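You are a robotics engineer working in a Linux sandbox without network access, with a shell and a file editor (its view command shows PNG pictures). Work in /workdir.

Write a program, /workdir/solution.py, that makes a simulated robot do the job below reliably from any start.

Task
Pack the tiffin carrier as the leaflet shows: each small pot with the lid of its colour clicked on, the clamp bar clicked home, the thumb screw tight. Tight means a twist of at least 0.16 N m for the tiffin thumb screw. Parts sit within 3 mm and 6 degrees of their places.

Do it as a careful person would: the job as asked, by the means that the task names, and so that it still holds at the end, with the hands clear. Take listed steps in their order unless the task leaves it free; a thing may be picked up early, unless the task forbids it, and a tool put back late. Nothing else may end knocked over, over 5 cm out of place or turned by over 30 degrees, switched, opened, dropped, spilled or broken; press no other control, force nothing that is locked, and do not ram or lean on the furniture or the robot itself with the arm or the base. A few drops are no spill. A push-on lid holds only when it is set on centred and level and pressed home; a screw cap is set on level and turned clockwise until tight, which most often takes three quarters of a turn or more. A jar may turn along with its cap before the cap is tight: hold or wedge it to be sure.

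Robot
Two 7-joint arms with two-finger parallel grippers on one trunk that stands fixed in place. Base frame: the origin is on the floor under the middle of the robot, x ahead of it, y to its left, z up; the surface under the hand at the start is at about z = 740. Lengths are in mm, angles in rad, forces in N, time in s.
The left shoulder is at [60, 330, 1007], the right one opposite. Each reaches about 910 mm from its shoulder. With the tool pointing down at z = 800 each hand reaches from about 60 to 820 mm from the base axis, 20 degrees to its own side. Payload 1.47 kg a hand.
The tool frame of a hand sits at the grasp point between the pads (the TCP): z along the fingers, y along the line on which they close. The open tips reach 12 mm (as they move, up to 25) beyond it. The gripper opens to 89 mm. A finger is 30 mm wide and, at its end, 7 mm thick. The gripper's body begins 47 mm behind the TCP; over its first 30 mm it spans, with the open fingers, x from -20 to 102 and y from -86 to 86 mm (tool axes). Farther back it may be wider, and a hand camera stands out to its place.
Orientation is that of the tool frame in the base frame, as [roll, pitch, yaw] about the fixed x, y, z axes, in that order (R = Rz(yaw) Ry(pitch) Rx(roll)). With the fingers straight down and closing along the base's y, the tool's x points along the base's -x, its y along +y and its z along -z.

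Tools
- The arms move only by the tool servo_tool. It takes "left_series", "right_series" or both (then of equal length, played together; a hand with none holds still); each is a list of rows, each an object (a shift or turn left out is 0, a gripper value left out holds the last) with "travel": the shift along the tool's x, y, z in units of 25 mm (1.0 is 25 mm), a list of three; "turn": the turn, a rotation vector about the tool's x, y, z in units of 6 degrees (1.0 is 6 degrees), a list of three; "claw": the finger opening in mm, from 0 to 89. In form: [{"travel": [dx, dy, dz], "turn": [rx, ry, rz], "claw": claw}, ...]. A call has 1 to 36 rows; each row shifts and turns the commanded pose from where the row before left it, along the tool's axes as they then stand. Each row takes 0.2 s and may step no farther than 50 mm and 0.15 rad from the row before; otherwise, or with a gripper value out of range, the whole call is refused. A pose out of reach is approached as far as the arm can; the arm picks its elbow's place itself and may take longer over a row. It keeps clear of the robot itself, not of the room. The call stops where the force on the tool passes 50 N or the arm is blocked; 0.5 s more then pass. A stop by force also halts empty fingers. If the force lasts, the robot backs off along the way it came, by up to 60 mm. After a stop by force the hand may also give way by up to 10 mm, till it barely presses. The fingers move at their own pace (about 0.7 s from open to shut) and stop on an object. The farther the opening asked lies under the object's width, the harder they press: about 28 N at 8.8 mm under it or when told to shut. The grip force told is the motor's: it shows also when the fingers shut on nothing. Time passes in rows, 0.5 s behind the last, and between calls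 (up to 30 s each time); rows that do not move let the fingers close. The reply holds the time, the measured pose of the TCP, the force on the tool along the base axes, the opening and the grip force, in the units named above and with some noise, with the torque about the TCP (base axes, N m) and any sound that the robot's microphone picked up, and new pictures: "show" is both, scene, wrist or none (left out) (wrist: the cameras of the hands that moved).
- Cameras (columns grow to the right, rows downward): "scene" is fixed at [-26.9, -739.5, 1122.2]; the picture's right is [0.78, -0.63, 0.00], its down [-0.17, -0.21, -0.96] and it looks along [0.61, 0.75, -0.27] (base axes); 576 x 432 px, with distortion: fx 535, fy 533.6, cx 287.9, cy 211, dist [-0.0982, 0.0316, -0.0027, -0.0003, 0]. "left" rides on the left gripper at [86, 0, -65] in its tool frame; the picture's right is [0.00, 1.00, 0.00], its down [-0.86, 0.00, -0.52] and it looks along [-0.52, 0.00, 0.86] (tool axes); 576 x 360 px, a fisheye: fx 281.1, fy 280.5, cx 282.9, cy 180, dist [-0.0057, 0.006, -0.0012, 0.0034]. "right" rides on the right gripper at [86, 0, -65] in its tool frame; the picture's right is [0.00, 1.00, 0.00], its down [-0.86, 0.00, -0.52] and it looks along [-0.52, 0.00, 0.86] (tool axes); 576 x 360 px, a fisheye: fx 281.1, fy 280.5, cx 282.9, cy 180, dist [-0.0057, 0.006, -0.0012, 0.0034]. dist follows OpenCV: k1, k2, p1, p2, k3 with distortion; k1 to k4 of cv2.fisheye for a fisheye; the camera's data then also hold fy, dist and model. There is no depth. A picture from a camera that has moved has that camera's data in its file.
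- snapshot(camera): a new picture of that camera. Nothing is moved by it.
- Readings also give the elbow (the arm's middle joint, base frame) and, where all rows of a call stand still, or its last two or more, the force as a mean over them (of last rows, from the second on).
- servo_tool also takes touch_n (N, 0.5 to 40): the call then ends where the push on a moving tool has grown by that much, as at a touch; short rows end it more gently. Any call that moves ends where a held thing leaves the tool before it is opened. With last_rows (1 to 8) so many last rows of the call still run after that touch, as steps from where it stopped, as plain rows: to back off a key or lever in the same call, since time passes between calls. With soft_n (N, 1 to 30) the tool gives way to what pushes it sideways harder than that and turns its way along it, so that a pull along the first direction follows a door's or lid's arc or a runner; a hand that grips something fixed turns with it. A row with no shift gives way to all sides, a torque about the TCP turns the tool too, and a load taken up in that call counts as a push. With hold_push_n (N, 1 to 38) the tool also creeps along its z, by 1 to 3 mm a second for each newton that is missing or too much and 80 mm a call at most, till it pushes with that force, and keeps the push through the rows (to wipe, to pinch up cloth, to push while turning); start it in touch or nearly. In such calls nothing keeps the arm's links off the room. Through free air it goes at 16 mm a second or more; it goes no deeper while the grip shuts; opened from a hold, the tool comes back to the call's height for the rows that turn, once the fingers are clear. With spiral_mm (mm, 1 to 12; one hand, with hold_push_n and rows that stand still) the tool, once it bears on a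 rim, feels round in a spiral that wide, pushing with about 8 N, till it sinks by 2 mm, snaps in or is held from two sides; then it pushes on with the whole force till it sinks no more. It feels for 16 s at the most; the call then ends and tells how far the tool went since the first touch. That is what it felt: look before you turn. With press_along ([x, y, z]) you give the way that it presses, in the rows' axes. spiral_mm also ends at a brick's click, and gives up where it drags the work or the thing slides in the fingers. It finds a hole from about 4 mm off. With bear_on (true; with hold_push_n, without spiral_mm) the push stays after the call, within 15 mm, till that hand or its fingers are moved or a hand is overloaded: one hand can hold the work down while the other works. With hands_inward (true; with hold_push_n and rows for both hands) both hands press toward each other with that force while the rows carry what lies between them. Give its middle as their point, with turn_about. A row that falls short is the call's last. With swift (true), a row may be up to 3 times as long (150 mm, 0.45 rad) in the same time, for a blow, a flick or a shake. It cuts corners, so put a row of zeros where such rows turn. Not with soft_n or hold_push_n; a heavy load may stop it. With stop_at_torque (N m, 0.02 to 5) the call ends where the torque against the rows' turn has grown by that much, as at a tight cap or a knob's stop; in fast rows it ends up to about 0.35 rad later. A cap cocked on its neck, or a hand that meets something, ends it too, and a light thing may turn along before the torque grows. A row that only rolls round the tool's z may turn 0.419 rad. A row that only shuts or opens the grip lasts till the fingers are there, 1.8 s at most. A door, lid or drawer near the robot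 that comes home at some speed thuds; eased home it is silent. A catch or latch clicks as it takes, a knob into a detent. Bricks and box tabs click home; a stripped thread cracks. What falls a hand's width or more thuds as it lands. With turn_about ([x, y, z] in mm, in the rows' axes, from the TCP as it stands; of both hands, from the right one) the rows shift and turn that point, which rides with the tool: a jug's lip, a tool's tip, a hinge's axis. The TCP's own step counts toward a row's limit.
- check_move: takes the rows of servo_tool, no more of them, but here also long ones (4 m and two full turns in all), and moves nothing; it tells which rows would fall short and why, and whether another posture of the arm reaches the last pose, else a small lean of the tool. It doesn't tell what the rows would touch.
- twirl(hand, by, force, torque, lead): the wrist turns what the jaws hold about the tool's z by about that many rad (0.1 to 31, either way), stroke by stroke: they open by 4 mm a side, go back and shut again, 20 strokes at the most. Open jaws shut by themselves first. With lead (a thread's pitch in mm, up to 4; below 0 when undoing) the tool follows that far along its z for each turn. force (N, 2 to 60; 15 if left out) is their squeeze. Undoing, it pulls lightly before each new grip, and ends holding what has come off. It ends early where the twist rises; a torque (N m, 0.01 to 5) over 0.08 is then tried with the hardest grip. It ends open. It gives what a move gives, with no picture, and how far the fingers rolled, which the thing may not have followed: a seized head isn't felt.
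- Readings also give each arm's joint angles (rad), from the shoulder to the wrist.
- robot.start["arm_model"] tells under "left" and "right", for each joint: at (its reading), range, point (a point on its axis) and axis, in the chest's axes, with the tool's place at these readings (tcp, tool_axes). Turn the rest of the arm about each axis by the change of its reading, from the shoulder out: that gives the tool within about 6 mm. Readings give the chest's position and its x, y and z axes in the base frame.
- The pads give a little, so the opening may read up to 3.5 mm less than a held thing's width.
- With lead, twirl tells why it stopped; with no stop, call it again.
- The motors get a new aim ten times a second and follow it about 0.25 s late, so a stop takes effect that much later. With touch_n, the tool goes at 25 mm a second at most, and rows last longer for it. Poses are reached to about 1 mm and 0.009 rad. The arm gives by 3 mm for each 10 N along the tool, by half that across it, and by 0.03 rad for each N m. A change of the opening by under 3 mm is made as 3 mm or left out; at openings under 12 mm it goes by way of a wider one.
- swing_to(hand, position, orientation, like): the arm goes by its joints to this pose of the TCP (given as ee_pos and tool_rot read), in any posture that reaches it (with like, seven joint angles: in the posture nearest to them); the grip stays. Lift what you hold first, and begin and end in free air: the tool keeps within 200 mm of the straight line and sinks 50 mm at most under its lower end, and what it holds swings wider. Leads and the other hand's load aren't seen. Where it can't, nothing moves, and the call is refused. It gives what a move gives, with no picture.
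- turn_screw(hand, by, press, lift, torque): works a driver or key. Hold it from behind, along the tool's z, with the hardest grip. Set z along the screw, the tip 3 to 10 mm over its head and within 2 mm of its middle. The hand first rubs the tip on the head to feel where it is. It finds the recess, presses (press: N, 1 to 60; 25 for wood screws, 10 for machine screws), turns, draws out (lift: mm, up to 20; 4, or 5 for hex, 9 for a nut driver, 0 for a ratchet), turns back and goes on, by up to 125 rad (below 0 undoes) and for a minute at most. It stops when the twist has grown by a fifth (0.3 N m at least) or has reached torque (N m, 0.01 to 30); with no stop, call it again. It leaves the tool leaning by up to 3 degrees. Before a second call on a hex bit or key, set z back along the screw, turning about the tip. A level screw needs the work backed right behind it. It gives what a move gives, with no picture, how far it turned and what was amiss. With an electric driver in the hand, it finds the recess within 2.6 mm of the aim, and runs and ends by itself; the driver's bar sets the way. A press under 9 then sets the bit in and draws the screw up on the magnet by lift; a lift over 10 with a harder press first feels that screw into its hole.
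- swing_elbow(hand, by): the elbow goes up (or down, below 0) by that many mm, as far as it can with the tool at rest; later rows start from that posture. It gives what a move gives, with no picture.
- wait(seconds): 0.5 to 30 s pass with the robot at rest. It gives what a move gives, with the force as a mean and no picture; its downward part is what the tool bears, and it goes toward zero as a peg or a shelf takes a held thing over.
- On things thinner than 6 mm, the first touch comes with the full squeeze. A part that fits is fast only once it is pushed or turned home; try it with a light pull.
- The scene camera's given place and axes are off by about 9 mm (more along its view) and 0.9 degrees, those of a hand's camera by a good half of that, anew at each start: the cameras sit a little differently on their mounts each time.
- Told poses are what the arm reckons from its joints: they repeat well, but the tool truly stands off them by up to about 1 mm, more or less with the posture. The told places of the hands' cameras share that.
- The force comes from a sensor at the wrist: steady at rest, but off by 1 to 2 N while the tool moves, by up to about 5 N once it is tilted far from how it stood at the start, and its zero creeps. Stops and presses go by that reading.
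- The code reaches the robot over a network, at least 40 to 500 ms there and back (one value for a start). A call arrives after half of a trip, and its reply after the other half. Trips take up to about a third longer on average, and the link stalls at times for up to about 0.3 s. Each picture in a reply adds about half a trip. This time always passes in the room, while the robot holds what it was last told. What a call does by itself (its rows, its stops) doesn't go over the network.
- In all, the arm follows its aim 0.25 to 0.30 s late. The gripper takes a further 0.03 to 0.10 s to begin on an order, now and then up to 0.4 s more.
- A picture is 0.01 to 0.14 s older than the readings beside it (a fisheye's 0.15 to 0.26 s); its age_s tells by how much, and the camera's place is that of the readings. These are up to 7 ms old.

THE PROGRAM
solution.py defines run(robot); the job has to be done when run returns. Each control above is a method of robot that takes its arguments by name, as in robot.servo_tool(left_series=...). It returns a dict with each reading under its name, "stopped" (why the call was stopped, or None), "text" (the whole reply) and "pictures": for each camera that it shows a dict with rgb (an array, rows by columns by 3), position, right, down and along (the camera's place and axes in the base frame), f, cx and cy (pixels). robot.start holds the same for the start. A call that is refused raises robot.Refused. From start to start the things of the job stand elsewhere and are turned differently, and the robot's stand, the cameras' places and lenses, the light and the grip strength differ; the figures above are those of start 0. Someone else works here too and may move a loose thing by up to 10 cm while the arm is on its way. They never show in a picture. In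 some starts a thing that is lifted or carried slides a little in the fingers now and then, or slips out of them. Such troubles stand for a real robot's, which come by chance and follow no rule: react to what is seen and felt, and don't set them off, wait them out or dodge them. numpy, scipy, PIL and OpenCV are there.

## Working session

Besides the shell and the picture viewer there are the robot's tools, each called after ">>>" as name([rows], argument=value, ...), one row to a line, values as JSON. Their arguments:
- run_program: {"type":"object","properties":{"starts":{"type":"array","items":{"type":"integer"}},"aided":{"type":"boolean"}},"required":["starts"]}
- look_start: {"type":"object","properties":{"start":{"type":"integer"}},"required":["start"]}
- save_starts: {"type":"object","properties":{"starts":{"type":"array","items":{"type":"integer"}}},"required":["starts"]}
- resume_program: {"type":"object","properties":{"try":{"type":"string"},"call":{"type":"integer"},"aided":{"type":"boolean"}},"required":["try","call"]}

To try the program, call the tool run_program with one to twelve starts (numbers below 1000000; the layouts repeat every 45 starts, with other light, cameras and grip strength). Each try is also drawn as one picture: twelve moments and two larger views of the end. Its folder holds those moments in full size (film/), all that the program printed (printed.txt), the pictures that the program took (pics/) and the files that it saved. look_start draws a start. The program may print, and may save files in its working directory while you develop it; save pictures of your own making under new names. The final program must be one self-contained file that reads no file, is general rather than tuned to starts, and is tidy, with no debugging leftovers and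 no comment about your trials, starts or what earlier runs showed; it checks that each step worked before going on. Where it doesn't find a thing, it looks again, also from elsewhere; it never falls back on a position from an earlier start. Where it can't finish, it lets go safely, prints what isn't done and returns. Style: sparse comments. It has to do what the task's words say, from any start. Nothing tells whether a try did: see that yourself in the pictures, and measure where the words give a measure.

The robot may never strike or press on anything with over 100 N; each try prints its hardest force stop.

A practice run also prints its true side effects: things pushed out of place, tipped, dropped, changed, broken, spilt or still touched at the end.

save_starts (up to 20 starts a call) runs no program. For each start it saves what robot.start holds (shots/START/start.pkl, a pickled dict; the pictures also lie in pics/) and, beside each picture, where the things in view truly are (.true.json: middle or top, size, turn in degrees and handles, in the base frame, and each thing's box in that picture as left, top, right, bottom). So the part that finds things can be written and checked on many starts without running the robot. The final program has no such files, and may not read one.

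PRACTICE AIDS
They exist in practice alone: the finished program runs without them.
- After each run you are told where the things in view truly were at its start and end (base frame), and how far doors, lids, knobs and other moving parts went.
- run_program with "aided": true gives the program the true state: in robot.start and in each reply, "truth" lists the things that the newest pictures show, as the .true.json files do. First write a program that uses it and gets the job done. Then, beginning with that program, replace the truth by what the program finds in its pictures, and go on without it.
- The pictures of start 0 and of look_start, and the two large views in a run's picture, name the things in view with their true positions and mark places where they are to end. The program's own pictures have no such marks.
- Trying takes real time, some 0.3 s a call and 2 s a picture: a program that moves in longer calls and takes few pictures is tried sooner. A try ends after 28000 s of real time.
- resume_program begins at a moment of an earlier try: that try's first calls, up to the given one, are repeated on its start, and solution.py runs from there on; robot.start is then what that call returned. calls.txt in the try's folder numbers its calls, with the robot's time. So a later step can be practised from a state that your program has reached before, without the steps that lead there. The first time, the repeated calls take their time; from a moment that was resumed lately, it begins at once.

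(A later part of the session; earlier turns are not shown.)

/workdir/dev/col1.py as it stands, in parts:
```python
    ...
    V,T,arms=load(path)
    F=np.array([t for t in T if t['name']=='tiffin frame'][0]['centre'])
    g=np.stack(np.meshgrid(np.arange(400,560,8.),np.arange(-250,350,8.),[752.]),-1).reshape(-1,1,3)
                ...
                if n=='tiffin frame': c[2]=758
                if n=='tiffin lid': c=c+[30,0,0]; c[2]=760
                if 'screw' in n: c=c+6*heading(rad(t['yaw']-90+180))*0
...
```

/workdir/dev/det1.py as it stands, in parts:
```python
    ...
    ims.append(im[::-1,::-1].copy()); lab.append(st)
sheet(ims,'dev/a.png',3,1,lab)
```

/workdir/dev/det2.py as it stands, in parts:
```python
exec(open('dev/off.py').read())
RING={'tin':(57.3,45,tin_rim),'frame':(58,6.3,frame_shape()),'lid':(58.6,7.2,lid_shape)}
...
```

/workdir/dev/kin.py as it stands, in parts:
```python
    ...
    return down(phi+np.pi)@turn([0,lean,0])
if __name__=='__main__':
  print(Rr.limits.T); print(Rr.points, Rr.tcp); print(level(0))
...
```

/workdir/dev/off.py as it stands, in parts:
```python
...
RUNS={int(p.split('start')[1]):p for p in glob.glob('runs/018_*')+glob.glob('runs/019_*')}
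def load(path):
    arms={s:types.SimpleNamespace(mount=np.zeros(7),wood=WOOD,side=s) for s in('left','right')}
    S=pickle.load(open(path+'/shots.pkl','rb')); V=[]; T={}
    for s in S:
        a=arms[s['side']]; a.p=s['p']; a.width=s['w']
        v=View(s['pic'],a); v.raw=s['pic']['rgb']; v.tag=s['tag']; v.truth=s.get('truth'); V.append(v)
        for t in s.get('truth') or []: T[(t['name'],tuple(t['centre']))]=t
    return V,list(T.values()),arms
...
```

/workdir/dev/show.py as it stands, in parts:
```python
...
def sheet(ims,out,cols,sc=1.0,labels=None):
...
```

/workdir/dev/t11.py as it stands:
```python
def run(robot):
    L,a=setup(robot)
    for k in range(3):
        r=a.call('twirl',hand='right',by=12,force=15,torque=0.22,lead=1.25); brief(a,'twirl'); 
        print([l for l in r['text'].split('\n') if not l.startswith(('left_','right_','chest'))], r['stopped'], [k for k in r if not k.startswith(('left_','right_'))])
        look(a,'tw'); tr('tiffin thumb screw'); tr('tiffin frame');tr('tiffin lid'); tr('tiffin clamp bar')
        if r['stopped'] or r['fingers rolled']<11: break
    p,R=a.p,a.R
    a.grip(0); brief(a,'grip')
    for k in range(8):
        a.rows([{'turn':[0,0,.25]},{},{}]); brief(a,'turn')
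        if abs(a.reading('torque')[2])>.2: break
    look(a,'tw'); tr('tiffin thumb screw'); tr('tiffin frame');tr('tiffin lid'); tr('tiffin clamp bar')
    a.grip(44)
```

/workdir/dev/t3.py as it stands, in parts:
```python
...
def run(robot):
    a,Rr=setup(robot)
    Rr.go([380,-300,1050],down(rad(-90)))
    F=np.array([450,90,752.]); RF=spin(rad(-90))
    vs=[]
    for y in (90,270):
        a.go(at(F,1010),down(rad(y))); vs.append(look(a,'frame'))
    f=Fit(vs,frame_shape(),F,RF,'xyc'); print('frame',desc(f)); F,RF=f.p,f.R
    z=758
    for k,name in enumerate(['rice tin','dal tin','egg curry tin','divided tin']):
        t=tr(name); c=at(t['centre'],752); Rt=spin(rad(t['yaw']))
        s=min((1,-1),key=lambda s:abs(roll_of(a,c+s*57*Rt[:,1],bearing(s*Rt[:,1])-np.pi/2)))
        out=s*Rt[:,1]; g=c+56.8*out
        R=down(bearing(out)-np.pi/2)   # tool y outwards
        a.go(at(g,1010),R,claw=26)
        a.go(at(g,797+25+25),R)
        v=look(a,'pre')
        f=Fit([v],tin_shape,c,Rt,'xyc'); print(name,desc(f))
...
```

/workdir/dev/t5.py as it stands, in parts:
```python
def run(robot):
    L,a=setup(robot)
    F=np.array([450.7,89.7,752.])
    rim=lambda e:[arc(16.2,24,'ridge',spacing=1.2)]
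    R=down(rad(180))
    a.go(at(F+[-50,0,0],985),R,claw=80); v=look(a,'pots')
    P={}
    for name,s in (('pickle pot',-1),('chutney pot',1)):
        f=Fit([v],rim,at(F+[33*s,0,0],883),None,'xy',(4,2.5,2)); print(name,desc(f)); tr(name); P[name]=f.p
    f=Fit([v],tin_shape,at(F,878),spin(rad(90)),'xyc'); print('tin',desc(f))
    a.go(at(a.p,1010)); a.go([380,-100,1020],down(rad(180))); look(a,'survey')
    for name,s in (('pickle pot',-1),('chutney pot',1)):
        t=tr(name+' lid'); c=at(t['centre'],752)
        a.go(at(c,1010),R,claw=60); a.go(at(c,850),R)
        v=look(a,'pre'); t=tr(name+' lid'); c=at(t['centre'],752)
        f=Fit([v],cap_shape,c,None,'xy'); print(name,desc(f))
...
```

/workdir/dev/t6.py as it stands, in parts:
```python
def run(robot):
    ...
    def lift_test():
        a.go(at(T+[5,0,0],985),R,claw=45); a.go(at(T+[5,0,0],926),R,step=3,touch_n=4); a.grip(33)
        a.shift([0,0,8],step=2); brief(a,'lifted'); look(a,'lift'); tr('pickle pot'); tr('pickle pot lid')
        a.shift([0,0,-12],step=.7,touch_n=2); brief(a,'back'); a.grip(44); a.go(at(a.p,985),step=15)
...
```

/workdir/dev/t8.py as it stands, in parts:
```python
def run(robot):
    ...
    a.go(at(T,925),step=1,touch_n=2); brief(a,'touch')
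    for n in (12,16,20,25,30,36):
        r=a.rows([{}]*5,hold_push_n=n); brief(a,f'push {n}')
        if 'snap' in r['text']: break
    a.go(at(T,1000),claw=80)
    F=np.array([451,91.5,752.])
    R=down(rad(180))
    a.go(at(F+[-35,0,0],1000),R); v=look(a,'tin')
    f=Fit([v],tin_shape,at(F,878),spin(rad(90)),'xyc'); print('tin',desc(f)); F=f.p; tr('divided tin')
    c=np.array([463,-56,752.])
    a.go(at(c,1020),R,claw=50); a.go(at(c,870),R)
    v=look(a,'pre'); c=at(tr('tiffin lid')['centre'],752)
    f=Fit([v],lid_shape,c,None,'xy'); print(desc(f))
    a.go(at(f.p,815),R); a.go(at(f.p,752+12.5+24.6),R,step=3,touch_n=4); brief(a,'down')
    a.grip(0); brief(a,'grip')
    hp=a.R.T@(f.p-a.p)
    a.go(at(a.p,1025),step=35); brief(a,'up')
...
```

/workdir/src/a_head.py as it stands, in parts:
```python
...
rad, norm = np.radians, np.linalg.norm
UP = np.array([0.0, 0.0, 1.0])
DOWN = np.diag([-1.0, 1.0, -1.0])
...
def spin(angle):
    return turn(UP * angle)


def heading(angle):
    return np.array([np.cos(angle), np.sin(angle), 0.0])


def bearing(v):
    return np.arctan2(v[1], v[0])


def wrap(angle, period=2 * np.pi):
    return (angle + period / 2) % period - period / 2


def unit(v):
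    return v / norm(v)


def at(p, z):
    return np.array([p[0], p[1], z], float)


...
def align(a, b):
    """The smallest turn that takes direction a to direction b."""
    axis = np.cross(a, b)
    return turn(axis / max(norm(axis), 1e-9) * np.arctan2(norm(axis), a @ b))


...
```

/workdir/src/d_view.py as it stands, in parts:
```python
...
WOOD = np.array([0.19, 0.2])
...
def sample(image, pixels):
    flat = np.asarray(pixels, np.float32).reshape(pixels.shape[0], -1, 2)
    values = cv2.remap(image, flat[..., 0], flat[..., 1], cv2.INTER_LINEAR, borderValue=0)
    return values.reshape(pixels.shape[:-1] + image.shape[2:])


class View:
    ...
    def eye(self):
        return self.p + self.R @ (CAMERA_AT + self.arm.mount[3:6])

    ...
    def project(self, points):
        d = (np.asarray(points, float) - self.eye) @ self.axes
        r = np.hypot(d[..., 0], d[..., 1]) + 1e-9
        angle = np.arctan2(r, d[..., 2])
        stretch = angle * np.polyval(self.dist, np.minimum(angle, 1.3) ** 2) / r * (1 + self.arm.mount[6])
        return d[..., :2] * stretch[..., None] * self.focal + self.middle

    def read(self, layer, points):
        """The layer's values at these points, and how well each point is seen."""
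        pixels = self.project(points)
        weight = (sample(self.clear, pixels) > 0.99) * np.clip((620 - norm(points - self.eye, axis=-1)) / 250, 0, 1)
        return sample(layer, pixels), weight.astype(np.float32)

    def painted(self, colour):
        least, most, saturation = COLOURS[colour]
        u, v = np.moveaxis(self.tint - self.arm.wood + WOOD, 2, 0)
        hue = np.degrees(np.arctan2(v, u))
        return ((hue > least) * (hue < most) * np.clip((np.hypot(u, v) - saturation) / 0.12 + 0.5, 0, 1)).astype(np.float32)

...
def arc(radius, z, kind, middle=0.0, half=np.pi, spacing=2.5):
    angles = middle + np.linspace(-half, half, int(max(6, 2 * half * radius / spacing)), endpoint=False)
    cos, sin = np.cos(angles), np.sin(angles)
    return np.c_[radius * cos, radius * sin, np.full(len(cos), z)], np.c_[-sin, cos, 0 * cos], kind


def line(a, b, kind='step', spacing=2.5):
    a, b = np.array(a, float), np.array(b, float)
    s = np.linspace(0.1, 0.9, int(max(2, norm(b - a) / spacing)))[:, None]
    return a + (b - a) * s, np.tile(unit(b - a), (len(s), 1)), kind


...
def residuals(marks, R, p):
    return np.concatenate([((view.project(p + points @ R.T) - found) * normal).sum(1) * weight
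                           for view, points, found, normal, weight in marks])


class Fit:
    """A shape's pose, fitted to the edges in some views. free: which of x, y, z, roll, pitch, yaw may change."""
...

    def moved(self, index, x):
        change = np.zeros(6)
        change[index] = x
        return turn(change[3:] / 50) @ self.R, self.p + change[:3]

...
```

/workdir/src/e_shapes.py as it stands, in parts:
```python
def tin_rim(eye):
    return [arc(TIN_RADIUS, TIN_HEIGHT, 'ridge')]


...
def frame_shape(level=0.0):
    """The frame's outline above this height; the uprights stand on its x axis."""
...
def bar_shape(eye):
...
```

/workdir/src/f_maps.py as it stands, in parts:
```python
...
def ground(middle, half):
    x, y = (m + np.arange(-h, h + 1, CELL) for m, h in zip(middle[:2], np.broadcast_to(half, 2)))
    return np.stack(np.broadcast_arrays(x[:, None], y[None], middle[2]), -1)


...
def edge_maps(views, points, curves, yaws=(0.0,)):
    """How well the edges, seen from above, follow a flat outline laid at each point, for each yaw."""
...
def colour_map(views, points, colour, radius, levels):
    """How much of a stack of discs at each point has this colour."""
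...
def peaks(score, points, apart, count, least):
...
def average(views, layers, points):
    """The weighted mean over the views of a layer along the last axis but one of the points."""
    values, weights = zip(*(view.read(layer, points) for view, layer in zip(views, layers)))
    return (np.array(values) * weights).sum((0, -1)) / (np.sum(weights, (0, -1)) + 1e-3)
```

```bash
cd /workdir && cat > src/b_dims.py <<'EOF'


BOARD, TABLE = 752.0, 740.0
TIN_RADIUS, TIN_HEIGHT, LUG_TOP = 57.3, 45.0, 38.3
BASE_HEIGHT, FRAME_HEIGHT = 6.3, 209.0
BOARD_MIDDLE, BOARD_HALF = np.array([0.0, -50.0, 0.0]), np.array([430.0, 165.0])  # in the frame's own axes
EOF
cat >> src/e_shapes.py <<'EOF'


def board_shape(eye):
    corners = [np.r_[BOARD_HALF * signs, 0] for signs in ((1, 1), (1, -1), (-1, -1), (-1, 1))]
    return [line(a, b, 'hue', 8) for a, b in zip(corners, corners[1:] + corners[:1])]
EOF
cat > src/g_things.py <<'EOF'


# ---------------------------------------------------------------- things

class Thing:
    """Something that stands on the board or the table; its origin is the middle of its underside."""
    radius = height = rest = 0.0
    free, loose, colour = 'xy', 'xyzab', None

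    def __init__(self, name, colour=None):
        self.name, self.colour = name, colour
        self.p, self.R, self.score = None, np.eye(3), 0.0

    def take(self, fit):
        self.p, self.R, self.score = fit.p, fit.R, fit.score

    def blocks(self):
        """Upright cylinders (x, y, top, radius) that hold the thing."""
        return [(*self.p[:2], self.p[2] + self.height + self.radius * norm(self.R[:2, 2]), self.radius)]

    def cue(self, views, points):
        return colour_map(views, points, self.colour, self.radius - 2, (2, self.height - 2))

    def likeness(self, views, fit):
        return 1.0

    def fit(self, views, p, R=None, free=None, reaches=(8, 4, 2.5, 2)):
        return Fit(views, self.shape, p, R, free or self.free, reaches)

    def guesses(self, views, p, on_board):
        fit = self.fit(views, at(p, BOARD))
        if on_board and fit.score > 0.6:
            return [fit]
        return [fit, self.fit(views, at(p, TABLE)), self.fit(views, at(p, BOARD - 5), free=self.loose).doubted()]


class Pot(Thing):
    radius, height, shape = 17.0, 24.0, staticmethod(pot_shape)


class Cap(Thing):
    radius, height, shape = 20.0, 11.6, staticmethod(cap_shape)


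class Laddoo(Thing):
    radius, height, shape, loose = 17.0, 32.0, staticmethod(laddoo_shape), 'xyz'

    def cue(self, views, points):
        return colour_map(views, points, self.colour, 14, (15,))


class Lid(Thing):
    radius, height, shape = 59.0, 26.0, staticmethod(lid_shape)

    def blocks(self):
        return [(*self.p[:2], self.p[2] + 12 + 59 * norm(self.R[:2, 2]), 59), (*self.p[:2], self.p[2] + 26, 12)]

    def cue(self, views, points):
        return edge_maps(views, points, [arc(58.6, 7.2, 'step')])[0]

    def likeness(self, views, fit):
        rings = np.array([fit.p + arc(r, z, 'step', spacing=r / 3)[0][:16] @ fit.R.T for r, z in ((6, 25), (45, 9))])
        knob, plate = average(views, [view.colour[..., 0] for view in views], rings)
        return float(np.clip(2.5 * (1 - knob / (plate + 1)), 0, 1))


class Frame(Thing):
    radius, height, free, shape = 66.0, FRAME_HEIGHT, 'xyc', staticmethod(frame_shape())

    def cue(self, views, points):
        return edge_maps(views, points, [arc(58, BASE_HEIGHT, 'step')])[0]


def ridges(views, points, across):
    """How much brighter each row of points is than what lies beside it."""
    light = [view.colour[..., 0] for view in views]
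    on, left, right = (average(views, light, points + k * across) for k in (0, -1, 1))
    return (on - (left + right) / 2) / (np.median(on) + 10)


class Tin(Thing):
    radius, height, free, shape = 59.0, TIN_HEIGHT, 'xyc', staticmethod(tin_shape)

    def blocks(self):
        lugs = [(*(self.p + self.R @ [end * 63, 0, 35])[:2], (self.p + self.R @ [end * 63, 0, 40])[2], 14) for end in (-1, 1)]
        return super().blocks() + lugs

    def cue(self, views, points):
        rim = edge_maps(views, points, tin_rim(None))[0]
        return np.maximum(rim, 0.8 * edge_maps(views, points - UP * 12, tin_rim(None))[0])

    def fit(self, views, p, R=None, free=None, reaches=(8, 4, 2.5, 2)):
        if R is not None:
            return super().fit(views, p, R, free, reaches)
        rim = Fit(views, tin_rim, p, None, free or 'xy', reaches)
        turns = np.array([rim.R @ spin(yaw) for yaw in rad(np.arange(0, 180, 0.75))]).transpose(0, 2, 1)
        lugs = np.array([(end * x, y, LUG_TOP) for end in (-1, 1) for x in range(63, 71) for y in (-10.8, 10.8)])
        best = ridges(views, rim.p + lugs @ turns, 4 * turns[:, 1:2]).argmax()
        return super().fit(views, rim.p, turns[best].T, (free or 'xy') + 'c', (2.5, 2))

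    def likeness(self, views, fit):
        inside = fit.p + ground(UP * 36, 24).reshape(1, -1, 3) @ fit.R.T
        shares = {colour: average(views, [view.painted(colour) for view in views], inside)[0] for colour in ('red', 'yellow')}
        if self.colour:
            return float(np.clip(3 * shares[self.colour] - shares['yellow'] * (self.colour == 'red'), 0, 1))
        arms = np.array([fit.R @ heading(rad(angle)) for angle in (45, 135, 225, 315)])
        walls = fit.p + fit.R[:, 2] * 17 + arms[:, None] * np.arange(6, 45)[:, None]
        cross = ridges(views, walls, 3.5 * np.roll(arms, 1, 0)[:, None]).mean()
        divided = np.clip(cross / 0.06, 0, 1)
        self.cross = cross
        return float(np.clip(1 - 3 * max(shares.values()), 0, 1) * (divided if 'divided' in self.name else 1 - divided))


class Bar(Thing):
    radius, height, free, shape = 69.0, 16.0, 'xyc', staticmethod(bar_shape)
    yaws = rad(np.arange(0, 180, 7.5))

    def blocks(self):
        return [(*(self.p + self.R[:, 0] * x)[:2], self.p[2] + 16, 15) for x in np.linspace(-58, 58, 7)]

    def cue(self, views, points):
        return edge_maps(views, points + UP * 6, bar_shape(UP * 300), self.yaws).max(0)

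    def guesses(self, views, p, on_board):
        maps = edge_maps(views, ground(at(p, BOARD + 6), 80), bar_shape(UP * 300), self.yaws)
        R = spin(self.yaws[maps[:, 40, 40].argmax()])
        fits = [self.fit(views, at(p, z), R, reaches=(5, 3, 2)) for z in (BOARD + 10, BOARD, TABLE)]
        best = max(fits, key=lambda fit: fit.score)
        return fits + [self.fit(views, best.p, best.R, 'xyzabc', (4, 2.5, 2)).doubted()]


class Screw(Thing):
    """Its origin is the middle of its head."""
    radius, height, free, shape = 16.0, 15.0, 'xyc', staticmethod(screw_shape)

    def blocks(self):
        return [(*(self.p - self.R[:, 2] * s)[:2], self.p[2] - self.R[2, 2] * s + r, r) for s, r in ((0, 16), (18, 6), (27, 6))]

    def cue(self, views, points):
        return colour_map(views, points, self.colour, 11, (8, 18))

    def guesses(self, views, p, on_board):
        layers, fits = [view.painted(self.colour) for view in views], []
        for floor in (BOARD,) if on_board else (BOARD, TABLE):
            head = at(p, floor + 14.8)
            ways = np.array([heading(angle) for angle in rad(np.arange(0, 360, 6))])
            shank = average(views, layers, head - ways[:, None] * np.arange(12, 30, 1.5)[:, None])
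            for best in peaks(shank, ways, 0.7, 2, 0.05):
                fits.append(self.fit(views, head, align(UP, ways[best])))
            fits.append(self.fit(views, at(p, floor + 7), DOWN, 'xy'))
        fits.append(self.fit(views, at(p, BOARD + 29), None, 'xy'))
        best = max(fits, key=lambda fit: fit.score)
        return fits + [self.fit(views, best.p, best.R, 'xyzabc', (6, 3, 2)).doubted()]


# ---------------------------------------------------------------- the scene

MOUNT_SPREAD = np.array([0.01, 0.01, 0.01, 5, 5, 5, 0.01])


def facing(views, p, radius):
    """The views that show a good part of what lies around a place."""
    ring = p + arc(radius, 10, 'step', spacing=radius / 3)[0][None]
    return [view for view in views if view.read(view.clear, ring)[1].mean() > 0.3]


def sighting(view, thing, p, R):
    """A fit in one view alone that bears with a camera not yet calibrated."""
    points = ground(at(p, BOARD), thing.radius + 34)
    cue = thing.cue([view], points) * (norm(points - at(p, BOARD), axis=-1) < 30)
    return thing.fit([view], points[np.unravel_index(cue.argmax(), cue.shape)], R, 'xy', (6, 3, 2))


def calibrate(arm, views, things, rough):
    """Adjusts the camera's mount till all views agree on where the things are."""
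    views = [view for view in views if view.arm is arm]
    for first in (rough, False, False):
        seen = []
        for thing in things:
            fits = [sighting(view, thing, thing.p, thing.R) if first else thing.fit([view], thing.p, thing.R, 'xy', (4, 2))
                    for view in facing(views, thing.p, thing.radius)]
            marks = [mark for fit in fits if fit.score > 0.45 and fit.count > 30 and (first or norm(fit.p - thing.p) < 6)
                     for mark in fit.marks]
            if len(marks) > 1:
                seen.append((thing, marks))

        def misfit(x):
            arm.mount, changes = x[:7] * MOUNT_SPREAD, x[7:].reshape(-1, 4)
            errors = [residuals(marks, spin(d[2] / 100) @ thing.R * (1 + d[3] / 100 * (1 - UP)), thing.p + at(d, 0))
                      for (thing, marks), d in zip(seen, changes)]
            return np.concatenate(errors + [x[:7], (changes * [0.01, 0.01, 0.3, 1]).ravel()])

        x = least_squares(misfit, np.r_[arm.mount / MOUNT_SPREAD, np.zeros(4 * len(seen))],
                          loss='cauchy', f_scale=1.5 if first else 0.7, max_nfev=20).x
        misfit(x)
        for (thing, _), d in zip(seen, x[7:].reshape(-1, 4)):
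            thing.p, thing.R = thing.p + at(d, 0), spin(d[2] / 100) @ thing.R


class Scene:
    def __init__(self):
        self.frame, self.board = Frame('frame'), None
        self.tins = [Tin('rice tin'), Tin('dal tin', 'yellow'), Tin('egg curry tin', 'red'), Tin('divided tin')]
        self.pots = [Pot('pickle pot', 'red'), Pot('chutney pot', 'green')]
        self.caps = [Cap('pickle pot lid', 'red'), Cap('chutney pot lid', 'green')]
        self.laddoos = [Laddoo('first laddoo', 'orange'), Laddoo('second laddoo', 'orange')]
        self.lid, self.bar, self.screw = Lid('lid'), Bar('clamp bar'), Screw('thumb screw', 'yellow')
        self.loose = self.tins + [self.lid] + self.pots + self.caps + self.laddoos + [self.screw, self.bar]

    def find_frame(self, views):
        points, best = ground([500, 70, BOARD], (320, 500)), (0.5, None)
        cue = self.frame.cue(views, points)
        for peak in peaks(cue, points, 80, 12, 0.12):
            for yaw in rad([-90, -102, -78]):
                fits = [sighting(view, self.frame, points[peak], spin(yaw)) for view in facing(views, points[peak], 58)]
                score = sum(fit.score * fit.count for fit in fits) / (sum(fit.count for fit in fits) + 60)
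                if score > best[0]:
                    best = score, max(fits, key=lambda fit: fit.score * fit.count)
        if best[1]:
            self.frame.take(best[1])
        return best[1] is not None

    def measure_board(self, views):
        self.board = Fit(views, board_shape, self.frame.p + self.frame.R @ BOARD_MIDDLE, self.frame.R, 'xyc', (8, 4, 2))
        wood = self.board.p + np.c_[ground(np.zeros(3), BOARD_HALF - 20)[::6, ::6].reshape(-1, 3)][None] @ self.board.R.T
        for arm in {view.arm for view in views}:
            tints, weights = zip(*(view.read(view.tint, wood) for view in views if view.arm is arm))
            arm.wood = np.median(np.array(tints)[np.array(weights) > 0.3], 0)

    def inside(self, p):
        """How far within the board's edge a place lies."""
        return (BOARD_HALF - np.abs((p - self.board.p) @ self.board.R)[..., :2]).min(-1)

    def candidates(self, thing, views, middle, half, count, others):
        """Fits of a thing around a place, the best first, away from the other things."""
        points = ground(at(middle, BOARD), np.add(half, thing.radius))
        cue, fits = thing.cue(views, points), []
        cue *= (np.abs(points - points.mean((0, 1)))[..., :2] <= half).all(-1)
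        for other in others:
            for x, y, _, radius in other.blocks():
                cue[np.hypot(points[..., 0] - x, points[..., 1] - y) < radius + (25 if thing.radius > 50 else 4)] = 0
        for peak in peaks(cue, points, min(1.6 * thing.radius, 80), count, 0.15):
            p = points[peak]
            seen = facing(views, p, thing.radius)
            if seen:
                fit = max(thing.guesses(seen, p, self.inside(p) > 15), key=lambda fit: fit.score)
                fit.score *= thing.likeness(seen, fit)
                fits.append(fit)
        return sorted(fits, key=lambda fit: -fit.score)

    def search(self, things, views, middle, half, count=6):
        """Looks for things afresh; the surest match of each size is settled first."""
        for thing in things:
            thing.p = None
        for group in ([t for t in things if isinstance(t, kinds)] for kinds in ((Tin, Lid), (Pot, Cap, Laddoo, Screw), Bar)):
            others = [self.frame] + [thing for thing in self.loose if thing.p is not None]
            offers = [(fit, thing) for thing in group for fit in self.candidates(thing, views, middle, half, count, others)]
            self.offers = getattr(self, 'offers', []) + offers
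            for fit, thing in sorted(offers, key=lambda offer: -offer[0].score):
                taken = any(t.p is not None and norm((t.p - fit.p)[:2]) < 0.7 * (t.radius + thing.radius) for t in group)
                if thing.p is None and fit.score > 0.3 and not taken:
                    thing.take(fit)
EOF
python3 - <<'EOF'
s=open('/workdir/src/d_view.py').read()
s=s.replace('''    def moved(self, index, x):''','''    def doubted(self):
        """Marks the fit down, so that one with fewer freedoms wins where it does about as well."""
        self.score -= 0.06
        return self

    def moved(self, index, x):''')
open('/workdir/src/d_view.py','w').write(s)
s=open('/workdir/dev/off.py').read()
s=s.replace("arms={s:types.SimpleNamespace(mount=np.zeros(7),wood=WOOD,side=s) for s in('left','right')}","arms={s:FakeArm(s) for s in('left','right')}")
s=s.replace("def load(path):","class FakeArm:\n    def __init__(s,side): s.mount=np.zeros(7); s.wood=WOOD; s.side=side\ndef load(path):")
open('/workdir/dev/off.py','w').write(s)
EOF
cat > dev/det3.py <<'EOF'
exec(open('dev/off.py').read())
NAME={'lid':'tiffin lid','clamp bar':'tiffin clamp bar','thumb screw':'tiffin thumb screw','frame':'tiffin frame','first laddoo':'laddoo','second laddoo':'laddoo'}
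def report(t,T,verbose=True):
    if t.p is None: print('   MISSING',t.name); return
    c=t.p+t.R[:,2]*{Screw:-12,Bar:8,Frame:104}.get(type(t),t.height/2)
    ts=[x for x in T if x['name']==NAME.get(t.name,t.name)]; x=min(ts,key=lambda x:norm((x['centre']-c)[:2]))
    e=c-x['centre']; tilt=np.degrees(np.arccos(np.clip(t.R[2,2],-1,1))); dy=wrap(np.degrees(bearing(t.R[:,0]))-x['yaw'],180) if isinstance(t,(Tin,Bar,Frame)) else 0
    bad=norm(e[:2])>1.6 or abs(e[2])>2.2 or abs(dy)>1.5 or (abs(tilt-x['tilt'])>3 and not isinstance(t,Laddoo)) or t.score<.55
    if verbose or bad: print('  ','!' if bad else ' ',t.name,e.round(1),'yaw %.1f tilt %.0f/%.0f sc %.2f'%(dy,tilt,x['tilt'],t.score),'moved' if len(ts)>1+('laddoo' in t.name) else '')
if __name__=='__main__':
  for st in eval(sys.argv[1]):
    V,T,arms=load(RUNS[st]); t0=time.time(); S=Scene()
    assert S.find_frame(V[:6]); t1=time.time()
    for a in arms.values(): calibrate(a,V,[S.frame],True)
    m0={k:a.mount*[57.3,57.3,57.3,1,1,1,100] for k,a in arms.items()}
    S.measure_board(V); t2=time.time()
    S.search(S.loose,V,S.board.p,(230,490)); t3=time.time()
    flat=[S.frame]+[t for t in S.loose if t.p is not None and t.p[2]==BOARD and S.inside(t.p)>5]
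    for a in arms.values(): calibrate(a,V,flat,False)
    t4=time.time()
    print(st,'board',S.board.p-S.frame.p,'%.2f'%S.board.score,np.diff([t0,t1,t2,t3,t4]))
    for k,a in arms.items(): print('  ',k,m0[k],a.mount*[57.3,57.3,57.3,1,1,1,100],a.wood)
    for t in [S.frame]+S.loose: report(t,T,len(sys.argv)>2)
    pickle.dump({k:(a.mount,a.wood) for k,a in arms.items()},open(f'dev/cal_{st}.pkl','wb'))
EOF
python3 dev/det3.py "[0,2]" v
```

```text
0 board [-49.91  -0.36   0.  ] 0.69 [ 2.1   0.71 23.93  5.77]
   left [-0.41  0.44 -0.17 -5.31  2.19 -4.36 -0.08] [-0.47  0.34 -0.16 -4.55  2.65 -4.75 -0.01] [0.24 0.35]
   right [ 0.04  0.23 -0.21 -1.11 -0.61  5.67 -0.41] [ 0.03  0.15 -0.2  -0.81 -0.31  5.09 -0.15] [0.25 0.37]
     frame [-0.7  0.9  0. ] yaw 0.0 tilt 0/0 sc 0.83 
     rice tin [-0.6 -0.6  0.5] yaw -0.0 tilt 0/0 sc 0.85 
     dal tin [-0.3 -0.8  0.5] yaw -0.1 tilt 0/0 sc 0.94 
     egg curry tin [-0.1 -0.4  0.5] yaw -0.5 tilt 0/0 sc 0.98 
     divided tin [-1.3  0.8  0.5] yaw 0.6 tilt 0/0 sc 0.87 
     lid [-0.8  0.9  0. ] yaw 0.0 tilt 0/0 sc 0.99 
   ! pickle pot [-1.6  1.1  0. ] yaw 0.0 tilt 0/0 sc 0.74 
     chutney pot [-0.6  0.6  0. ] yaw 0.0 tilt 0/0 sc 0.64 
     pickle pot lid [-0.5  1.1 -0.2] yaw 0.0 tilt 0/0 sc 0.84 
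     chutney pot lid [-0.3  1.1 -0.2] yaw 0.0 tilt 0/0 sc 0.87 
   ! first laddoo [-1.2  1.2  0. ] yaw 0.0 tilt 0/0 sc 0.84 
   ! second laddoo [-1.2  1.1  0. ] yaw 0.0 tilt 0/0 sc 0.80 
   ! thumb screw [-0.1  0.3  0.5] yaw 0.0 tilt 90/90 sc 0.51 
     clamp bar [-0.6  0.9  0. ] yaw 0.2 tilt 0/0 sc 0.83 
2 board [-49.8    0.37   0.  ] 0.77 [ 2.12  0.79 22.34  5.91]
   left [-0.16  0.39 -0.29  4.    0.16 -4.65 -0.76] [-0.24  0.44 -0.26  5.16 -0.24 -5.41 -0.3 ] [0.24 0.27]
   right [ 0.36  0.32 -0.05 -0.91  2.16 -2.23 -0.56] [ 0.3   0.26 -0.05 -0.05  2.44 -3.22 -0.22] [0.21 0.24]
     frame [0.2 0.2 0. ] yaw -0.0 tilt 0/0 sc 0.84 
     rice tin [ 0.4 -0.4  0.5] yaw 0.0 tilt 0/0 sc 0.86 
     dal tin [ 1.1 -0.7  0.5] yaw -0.0 tilt 0/0 sc 0.86 
     egg curry tin [ 1.3 -0.1  0.5] yaw -0.4 tilt 0/0 sc 0.89 
     divided tin [0.5 0.3 0.5] yaw -0.3 tilt 0/0 sc 0.92 
     lid [0.1 0.1 0. ] yaw 0.0 tilt 0/0 sc 0.94 
     pickle pot [-0.   0.3  0. ] yaw 0.0 tilt 0/0 sc 0.66 
     chutney pot [0.1 0.3 0. ] yaw 0.0 tilt 0/0 sc 0.65 
     pickle pot lid [-0.1  0.4 -0.2] yaw 0.0 tilt 0/0 sc 0.81 
     chutney pot lid [ 0.3  0.1 -0.2] yaw 0.0 tilt 0/0 sc 0.83 
     first laddoo [-0.2 -0.   0. ] yaw 0.0 tilt 0/0 sc 0.91 
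     second laddoo [-0.6  0.5  0. ] yaw 0.0 tilt 0/0 sc 0.90 
     thumb screw [-1.  -0.2 -0.2] yaw 0.0 tilt 90/90 sc 0.73 
     clamp bar [0.1 0.3 0. ] yaw 0.1 tilt 0/0 sc 0.76 
```

```bash
cd /workdir && sed -i 's/bad=norm(e\[:2\])>1.6/bad=norm(e[:2])>2.1/' dev/det3.py && export OMP_NUM_THREADS=1 OPENBLAS_NUM_THREADS=1 && (python3 dev/det3.py "[3,4,6,7,8,10]" > /tmp/a.txt 2>&1 & python3 dev/det3.py "[12,13,14,15,18,19]" > /tmp/b.txt 2>&1; wait; cat /tmp/a.txt /tmp/b.txt)
```

```text
3 board [-50.03  -0.24   0.  ] 0.72 [ 1.93  0.7  25.12  3.17]
   left [ 0.58  0.31  0.02 -6.82 -2.61  5.59 -0.23] [ 0.53  0.33  0.01 -6.38 -2.85  4.99 -0.06] [0.22 0.26]
   right [-0.27  0.97 -0.58 -4.63  3.71  5.61 -0.39] [-0.34  0.95 -0.57 -3.97  3.78  5.05 -0.17] [0.19 0.21]
   ! second laddoo [-2.8 -4.4 -2. ] yaw 0.0 tilt 0/45 sc 0.69 
   ! thumb screw [ 0.2 -0.3  2.5] yaw 0.0 tilt 93/90 sc 0.76 
4 board [-49.44   0.31   0.  ] 0.69 [ 1.84  0.78 22.2   5.7 ]
   left [-0.65  0.18 -0.71 -0.11  2.1  -3.11 -0.48] [-0.66  0.2  -0.66  0.46  1.91 -4.03 -0.24] [0.25 0.31]
   right [-0.06  0.48  0.27 -2.63  0.74  0.85 -0.65] [-0.07  0.37  0.26 -2.14  1.21  0.13 -0.29] [0.25 0.34]
6 board [-49.69   0.07   0.  ] 0.72 [ 2.05  0.69 21.85  4.67]
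   left [-0.07  0.23 -0.12  7.94  4.   -4.93 -0.06] [-0.05  0.18 -0.12  8.45  4.27 -5.73  0.11] [0.25 0.39]
   right [-0.23  0.03 -0.   -3.49 -2.36  9.13 -0.33] [-0.25  0.05 -0.03 -3.1  -2.58  8.65 -0.15] [0.21 0.37]
   ! thumb screw [-10.8 -32.1 -30.9] yaw 0.0 tilt 92/90 sc 0.85 
7 board [-49.72   0.29   0.  ] 0.78 [ 2.03  0.71 22.67  5.48]
   left [ 0.1   1.08 -0.36 -4.95 -1.71  2.24 -0.32] [ 0.12  1.08 -0.34 -4.67 -1.8   1.87 -0.19] [0.25 0.31]
   right [ 0.15 -0.13  0.26  0.5   1.32 -4.85 -0.12] [ 0.13 -0.18  0.23  0.86  1.54 -5.33  0.04] [0.31 0.38]
8 board [-50.43  -0.24   0.  ] 0.72 [ 2.56  0.84 25.57  6.3 ]
   left [ 0.23  0.27 -0.31 -2.4   0.32  4.42 -0.15] [ 0.26  0.25 -0.31 -2.16  0.4   3.46  0.12] [0.26 0.31]
   right [-0.12  0.05  0.02  3.84  0.31 -3.05 -0.78] [-0.1   0.01  0.03  3.81  0.44 -3.41 -0.61] [0.16 0.25]
   ! pickle pot [ 0.1 -0.4 -1.7] yaw 0.0 tilt 9/0 sc 0.56 
   ! thumb screw [-0.  -1.1  0.5] yaw 0.0 tilt 94/90 sc 0.58 
10 board [-50.07  -0.45   0.  ] 0.79 [ 2.23  0.75 24.7   4.19]
   left [-0.04 -0.18 -0.16 -6.43  2.41  8.22 -0.02] [-0.09 -0.22 -0.13 -5.96  2.54  8.05 -0.  ] [0.24 0.33]
   right [-0.1  -0.07 -0.27  0.42  2.52 -4.75 -0.78] [-0.13 -0.12 -0.28  1.43  2.7  -6.1  -0.25] [0.26 0.37]
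12 board [-50.12   0.05   0.  ] 0.70 [ 2.21  0.69 22.08  3.9 ]
   left [ 0.16  0.67 -0.15  0.09  0.43 -1.69 -0.19] [ 0.19  0.67 -0.21  0.14  0.35 -2.37  0.02] [0.21 0.28]
   right [-0.05  0.09  0.75  2.1  -3.78 -6.65 -0.44] [-0.14  0.12  0.7   3.39 -3.92 -7.66 -0.14] [0.31 0.37]
   ! pickle pot [-1.1 -1.9  0. ] yaw 0.0 tilt 0/0 sc 0.78 
13 board [-50.19  -0.14   0.  ] 0.64 [ 2.11  0.83 23.91  3.1 ]
   left [-0.49 -0.35  0.27 -2.75 -1.31  0.96 -0.  ] [-0.52 -0.39  0.29 -2.56 -1.14  1.13 -0.06] [0.24 0.3 ]
   right [-0.08  0.12 -0.24 -4.44  5.21  1.85 -0.91] [-0.1   0.07 -0.29 -3.39  5.45  1.14 -0.45] [0.24 0.31]
   ! chutney pot [-1.  -1.6  0.9] yaw 0.0 tilt 10/0 sc 0.59 
   ! first laddoo [-1.  -1.5  2.4] yaw 0.0 tilt 0/0 sc 0.84 
   ! thumb screw [-11.5 -35.9 -12.2] yaw 0.0 tilt 90/90 sc 0.78 
14 board [-50.     0.41   0.  ] 0.73 [ 1.84  0.67 21.35  4.44]
   left [-0.32 -0.14 -0.62 -4.55 -5.16  9.93 -0.17] [-0.34 -0.13 -0.65 -4.31 -5.25  9.58 -0.09] [0.32 0.35]
   right [-0.1   0.27 -0.2  -6.95 -2.98 10.54 -0.44] [-0.19  0.3  -0.24 -5.82 -3.16  9.57 -0.1 ] [0.26 0.33]
   ! thumb screw [ 2.6 -9.  15.8] yaw 0.0 tilt 90/66 sc 0.34 
15 board [-49.93   0.75   0.  ] 0.73 [ 2.38  0.71 22.43  6.6 ]
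   left [ 0.05  0.3   0.22 -6.94  2.18  6.33  0.13] [-0.1   0.24  0.27 -6.27  2.45  6.85 -0.03] [0.22 0.29]
   right [-0.48  0.15  0.4  -0.07 -2.11  7.37 -0.31] [-0.55  0.16  0.38  0.81 -2.13  6.35 -0.03] [0.26 0.31]
   ! divided tin [-1.2  2.1  0.5] yaw 0.9 tilt 0/0 sc 0.91 
   ! thumb screw [1.7 9.1 4.1] yaw 0.0 tilt 179/180 sc 0.55 
18 board [-50.05   0.13   0.  ] 0.74 [ 2.07  0.88 24.97  4.32]
   left [-0.12  0.08 -0.2  -0.3   3.61 -0.9  -0.04] [-0.08  0.09 -0.27 -0.5   3.56 -1.43  0.07] [0.22 0.3 ]
   right [-0.32  0.11  0.13 -6.46 -4.09  2.68 -0.63] [-0.35  0.07  0.15 -5.74 -3.93  1.35 -0.17] [0.21 0.3 ]
19 board [-49.71   0.38   0.  ] 0.78 [ 2.19  0.68 23.16  5.96]
   left [ 0.37  0.17  0.01  0.36 -0.25 -0.26 -0.06] [ 0.32  0.11  0.03  0.67  0.   -0.23 -0.06] [0.26 0.35]
   right [ 0.33  0.42  0.02 -4.19 -0.26 -0.25 -0.49] [ 0.31  0.38  0.   -3.29 -0.03 -1.39 -0.06] [0.25 0.35]
   ! second laddoo [-86.7  42.    0. ] yaw 0.0 tilt 0/0 sc 0.39 
```

```bash
cd /workdir && cat > dev/det4.py <<'EOF'
exec(open('dev/off.py').read())
ims=[];lab=[]
for st,name in ((6,'screw'),(13,'screw'),(14,'screw'),(15,'screw'),(19,'laddoo'),(3,'laddoo')):
    V,T,arms=load(RUNS[st]); cal=pickle.load(open(f'dev/cal_{st}.pkl','rb'))
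    for k,a in arms.items(): a.mount,a.wood=cal[k]
    F=np.array([t for t in T if t['name']=='tiffin frame'][0]['centre'])
    ts=[t for t in T if name in t['name']]
    print(st,[(np.array(t['centre'])-at(F,0),t['yaw'],t['tilt']) for t in ts])
    c=np.array(min(ts,key=lambda t:t['centre'][2])['centre'])
    vs=sorted([v for v in V if sample(v.clear,v.project(c[None,None]))[0,0]>.9],key=lambda v:norm(v.eye-c))[:5]
    for v in vs+[vs[-1]]*(5-len(vs)):
        u=v.project(c).round().astype(int); h=int(60*281/norm(v.eye-c))
        im=np.pad(v.raw,((200,200),(200,200),(0,0)))[200+u[1]-h:200+u[1]+h,200+u[0]-h:200+u[0]+h]
        ims.append(cv2.resize(im,(220,220),interpolation=cv2.INTER_CUBIC)[::-1,::-1].copy()); lab.append(f'{st} v{V.index(v)} d{norm(v.eye-c):.0f}')
sheet(ims,'dev/a.png',5,1,lab)
EOF
python3 dev/det4.py
```

```text
6 [(array([-196., -407.,  767.]), 53.0, 90)]
13 [(array([-196., -403.,  767.]), 92.0, 90)]
14 [(array([-235., -177.,  751.]), 157.0, 66)]
15 [(array([-136., -458.,  759.]), -95.0, 180)]
19 [(array([ -22., -425.,  768.]), -47.0, 0), (array([-189., -518.,  757.]), -179.0, 36)]
3 [(array([-211., -129.,  768.]), 81.0, 0), (array([-160., -497.,  758.]), 101.0, 45)]
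```

View /workdir/dev/a.png

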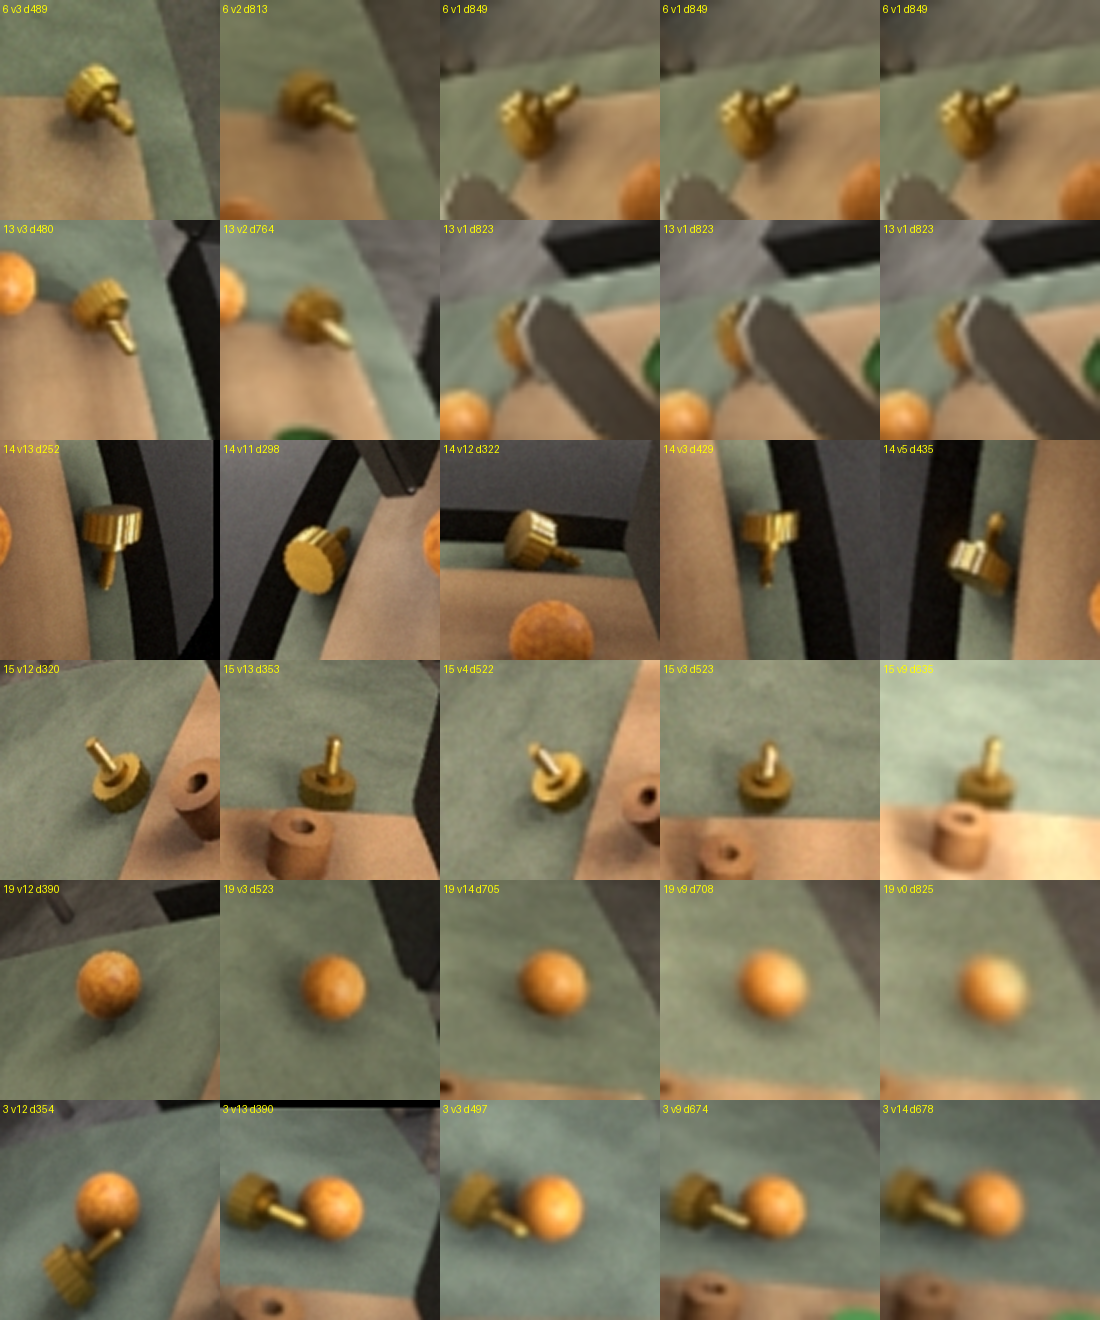

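```bash
cd /workdir && python3 - <<'EOF'
s=open('src/g_things.py').read()
s=s.replace('''    def guesses(self, views, p, on_board):
        fit = self.fit(views, at(p, BOARD))
        if on_board and fit.score > 0.6:
            return [fit]
        return [fit, self.fit(views, at(p, TABLE)), self.fit(views, at(p, BOARD - 5), free=self.loose).doubted()]
''','''    def guesses(self, views, p, inside):
        """Fits for each way it may rest there: on the board, on the table, or tipped over the board's edge."""
        fits = [self.fit(views, at(p, BOARD))] if inside > -12 else []
        if inside < 20 - self.radius:
            fits.append(self.fit(views, at(p, TABLE)))
        if -self.radius - 10 < inside < 15:
            fits.append(self.fit(views, at(p, BOARD - 4), free=self.loose).doubted())
        return fits
''')
s=s.replace('''    def guesses(self, views, p, on_board):
        maps = edge_maps(views, ground(at(p, BOARD + 6), 80), bar_shape(UP * 300), self.yaws)''','''    def guesses(self, views, p, inside):
        maps = edge_maps(views, ground(p + UP * 6, 80), bar_shape(UP * 300), self.yaws)''')
old=s[s.index("    def guesses(self, views, p, on_board):\n        layers"):s.index("# ---------------------------------------------------------------- the scene")]
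s=s.replace(old,'''    def likeness(self, views, fit):
        axis = fit.p - fit.R[:, 2] * np.arange(0, 29, 2)[None, :, None]
        return float(np.clip(1.5 * average(views, [view.painted(self.colour) for view in views], axis)[0], 0, 1))

    def guesses(self, views, p, inside):
        """Lying level, leaning on its tip, on its head or in its holder."""
        layers, fits = [view.painted(self.colour) for view in views], []
        for floor in [BOARD] * (inside > -12) + [TABLE] * (inside < 10):
            for height, slope in ((14.8, 0), (16.4, 0.445)):
                head = at(p, floor + height)
                ways = np.array([unit(heading(angle) + UP * slope) for angle in rad(np.arange(0, 360, 6))])
                shank = average(views, layers, head - ways[:, None] * np.arange(12, 30, 1.5)[:, None])
                fits += [self.fit(views, head, align(UP, ways[best])) for best in peaks(shank, ways, 0.7, 2, 0.05)]
            fits.append(self.fit(views, at(p, floor + 7), DOWN, 'xy'))
        fits.append(self.fit(views, at(p, BOARD + 29), None, 'xy').doubted())
        best = max(fits, key=lambda fit: fit.score * self.likeness(views, fit))
        loose = self.fit(views, best.p, best.R, 'xyzabc', (6, 3, 2)).doubted()
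        return fits + [loose] * (norm(loose.p - best.p) < 8)


''')
s=s.replace('''        cue, fits = thing.cue(views, points), []
''','''        points[self.inside(points) < 0, 2] = TABLE
        cue, fits = thing.cue(views, points), []
''')
s=s.replace('''            if seen:
                fit = max(thing.guesses(seen, p, self.inside(p) > 15), key=lambda fit: fit.score)
                fit.score *= thing.likeness(seen, fit)
                fits.append(fit)
''','''            for fit in thing.guesses(seen, p, float(self.inside(p))) if seen else []:
                fit.score *= thing.likeness(seen, fit)
                fits.append(fit)
''')
s=s.replace('''    return [view for view in views if view.read(view.clear, ring)[1].mean() > 0.3]
''','''    weights = np.array([view.read(view.clear, ring)[1].mean() for view in views])
    return [views[k] for k in np.argsort(-weights)[:8] if weights[k] > 0.3]
''')
s=s.replace("        return fits + [loose] * (norm(loose.p - best.p) < 8)","        return fits + [loose] if norm(loose.p - best.p) < 8 else fits")
s=s.replace("        for floor in [BOARD] * (inside > -12) + [TABLE] * (inside < 10):","        for floor in [z for z, may in ((BOARD, inside > -12), (TABLE, inside < 10)) if may]:")
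open('src/g_things.py','w').write(s)
EOF
sed -i 's/(230,490)/(260,560)/' dev/det3.py
export OMP_NUM_THREADS=1 OPENBLAS_NUM_THREADS=1; python3 -m cProfile -s cumtime dev/det3.py "[14]" | head -50
```

```text
14 board [-50.    0.4   0. ] 0.73 [ 2.72  0.92 24.63  5.54]
   left [-0.32 -0.14 -0.62 -4.55 -5.16  9.93 -0.17] [-0.34 -0.13 -0.65 -4.31 -5.25  9.58 -0.09] [0.32 0.35]
   right [-0.1   0.27 -0.2  -6.95 -2.98 10.54 -0.44] [-0.19  0.31 -0.24 -5.83 -3.16  9.58 -0.11] [0.26 0.33]
         11645968 function calls (11619540 primitive calls) in 34.414 seconds

   Ordered by: cumulative time

   ncalls  tottime  percall  cumtime  percall filename:lineno(function)
    532/1    0.016    0.000   34.415   34.415 {built-in method builtins.exec}
        1    0.001    0.001   34.415   34.415 det3.py:1(<module>)
        1    0.004    0.004   24.625   24.625 <string>:261(search)
       13    0.235    0.018   24.617    1.894 <string>:244(candidates)
      547    0.043    0.000   14.551    0.027 <string>:157(__init__)
     1486    0.018    0.000   13.775    0.009 _util.py:684(inner)
     1486    0.063    0.000   13.754    0.009 least_squares.py:266(least_squares)
      522    0.002    0.000   13.197    0.025 <string>:27(fit)
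     1486    0.011    0.000   11.713    0.008 trf.py:113(trf)
     1486    0.200    0.000   11.693    0.008 trf.py:415(trf_no_bounds)
   199350    6.616    0.000   10.979    0.000 <string>:43(project)
    35734    0.048    0.000   10.145    0.000 _differentiable_functions.py:413(__call__)
    35734    0.024    0.000   10.064    0.000 least_squares.py:262(__call__)
     9615    0.145    0.000    9.359    0.001 _numdiff.py:278(approx_derivative)
    48747    1.348    0.000    9.169    0.000 <string>:149(residuals)
     9615    0.156    0.000    8.664    0.001 _numdiff.py:663(_dense_difference)
    25995    0.070    0.000    8.432    0.000 _numdiff.py:871(__call__)
     9615    0.016    0.000    8.242    0.001 _differentiable_functions.py:739(jac)
     9615    0.021    0.000    8.156    0.001 _differentiable_functions.py:702(_update_jac)
     8129    0.044    0.000    8.118    0.001 _differentiable_functions.py:438(__call__)
    33492    0.083    0.000    6.410    0.000 <string>:167(<lambda>)
        4    0.003    0.001    6.341    1.585 <string>:184(calibrate)
     3771    0.580    0.000    6.330    0.002 <string>:50(read)
      121    0.464    0.004    6.273    0.052 <string>:17(edge_maps)
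       64    0.001    0.000    6.252    0.098 <string>:30(guesses)
      734    4.182    0.006    4.398    0.006 <string>:56(painted)
     1474    0.131    0.000    4.388    0.003 <string>:183(gather)
        6    0.003    0.000    3.890    0.648 <string>:149(guesses)
        4    0.013    0.003    3.849    0.962 <string>:91(cue)
     2254    0.114    0.000    3.645    0.002 <string>:197(misfit)
        7    0.257    0.037    3.509    0.501 <string>:40(colour_map)
   311545    3.287    0.000    3.287    0.000 {method 'reduce' of 'numpy.ufunc' objects}
       96    0.013    0.000    2.822    0.029 <string>:95(fit)
     4551    0.775    0.000    2.766    0.001 <string>:89(seek)
      105    0.010    0.000    2.731    0.026 <string>:177(sighting)
        1    0.001    0.001    2.722    2.722 <string>:220(find_frame)
   199350    1.781    0.000    2.320    0.000 _polynomial_impl.py:711(polyval)
        4    0.000    0.000    2.289    0.572 <string>:21(cue)
    98446    0.577    0.000    2.181    0.000 _linalg.py:2623(norm)
    19354    0.016    0.000    1.979    0.000 _differentiable_functions.py:696(_update_fun)
       78    0.009    0.000    1.945    0.025 <string>:145(likeness)
        5    0.000    0.000    1.857    0.371 <string>:127(guesses)
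```

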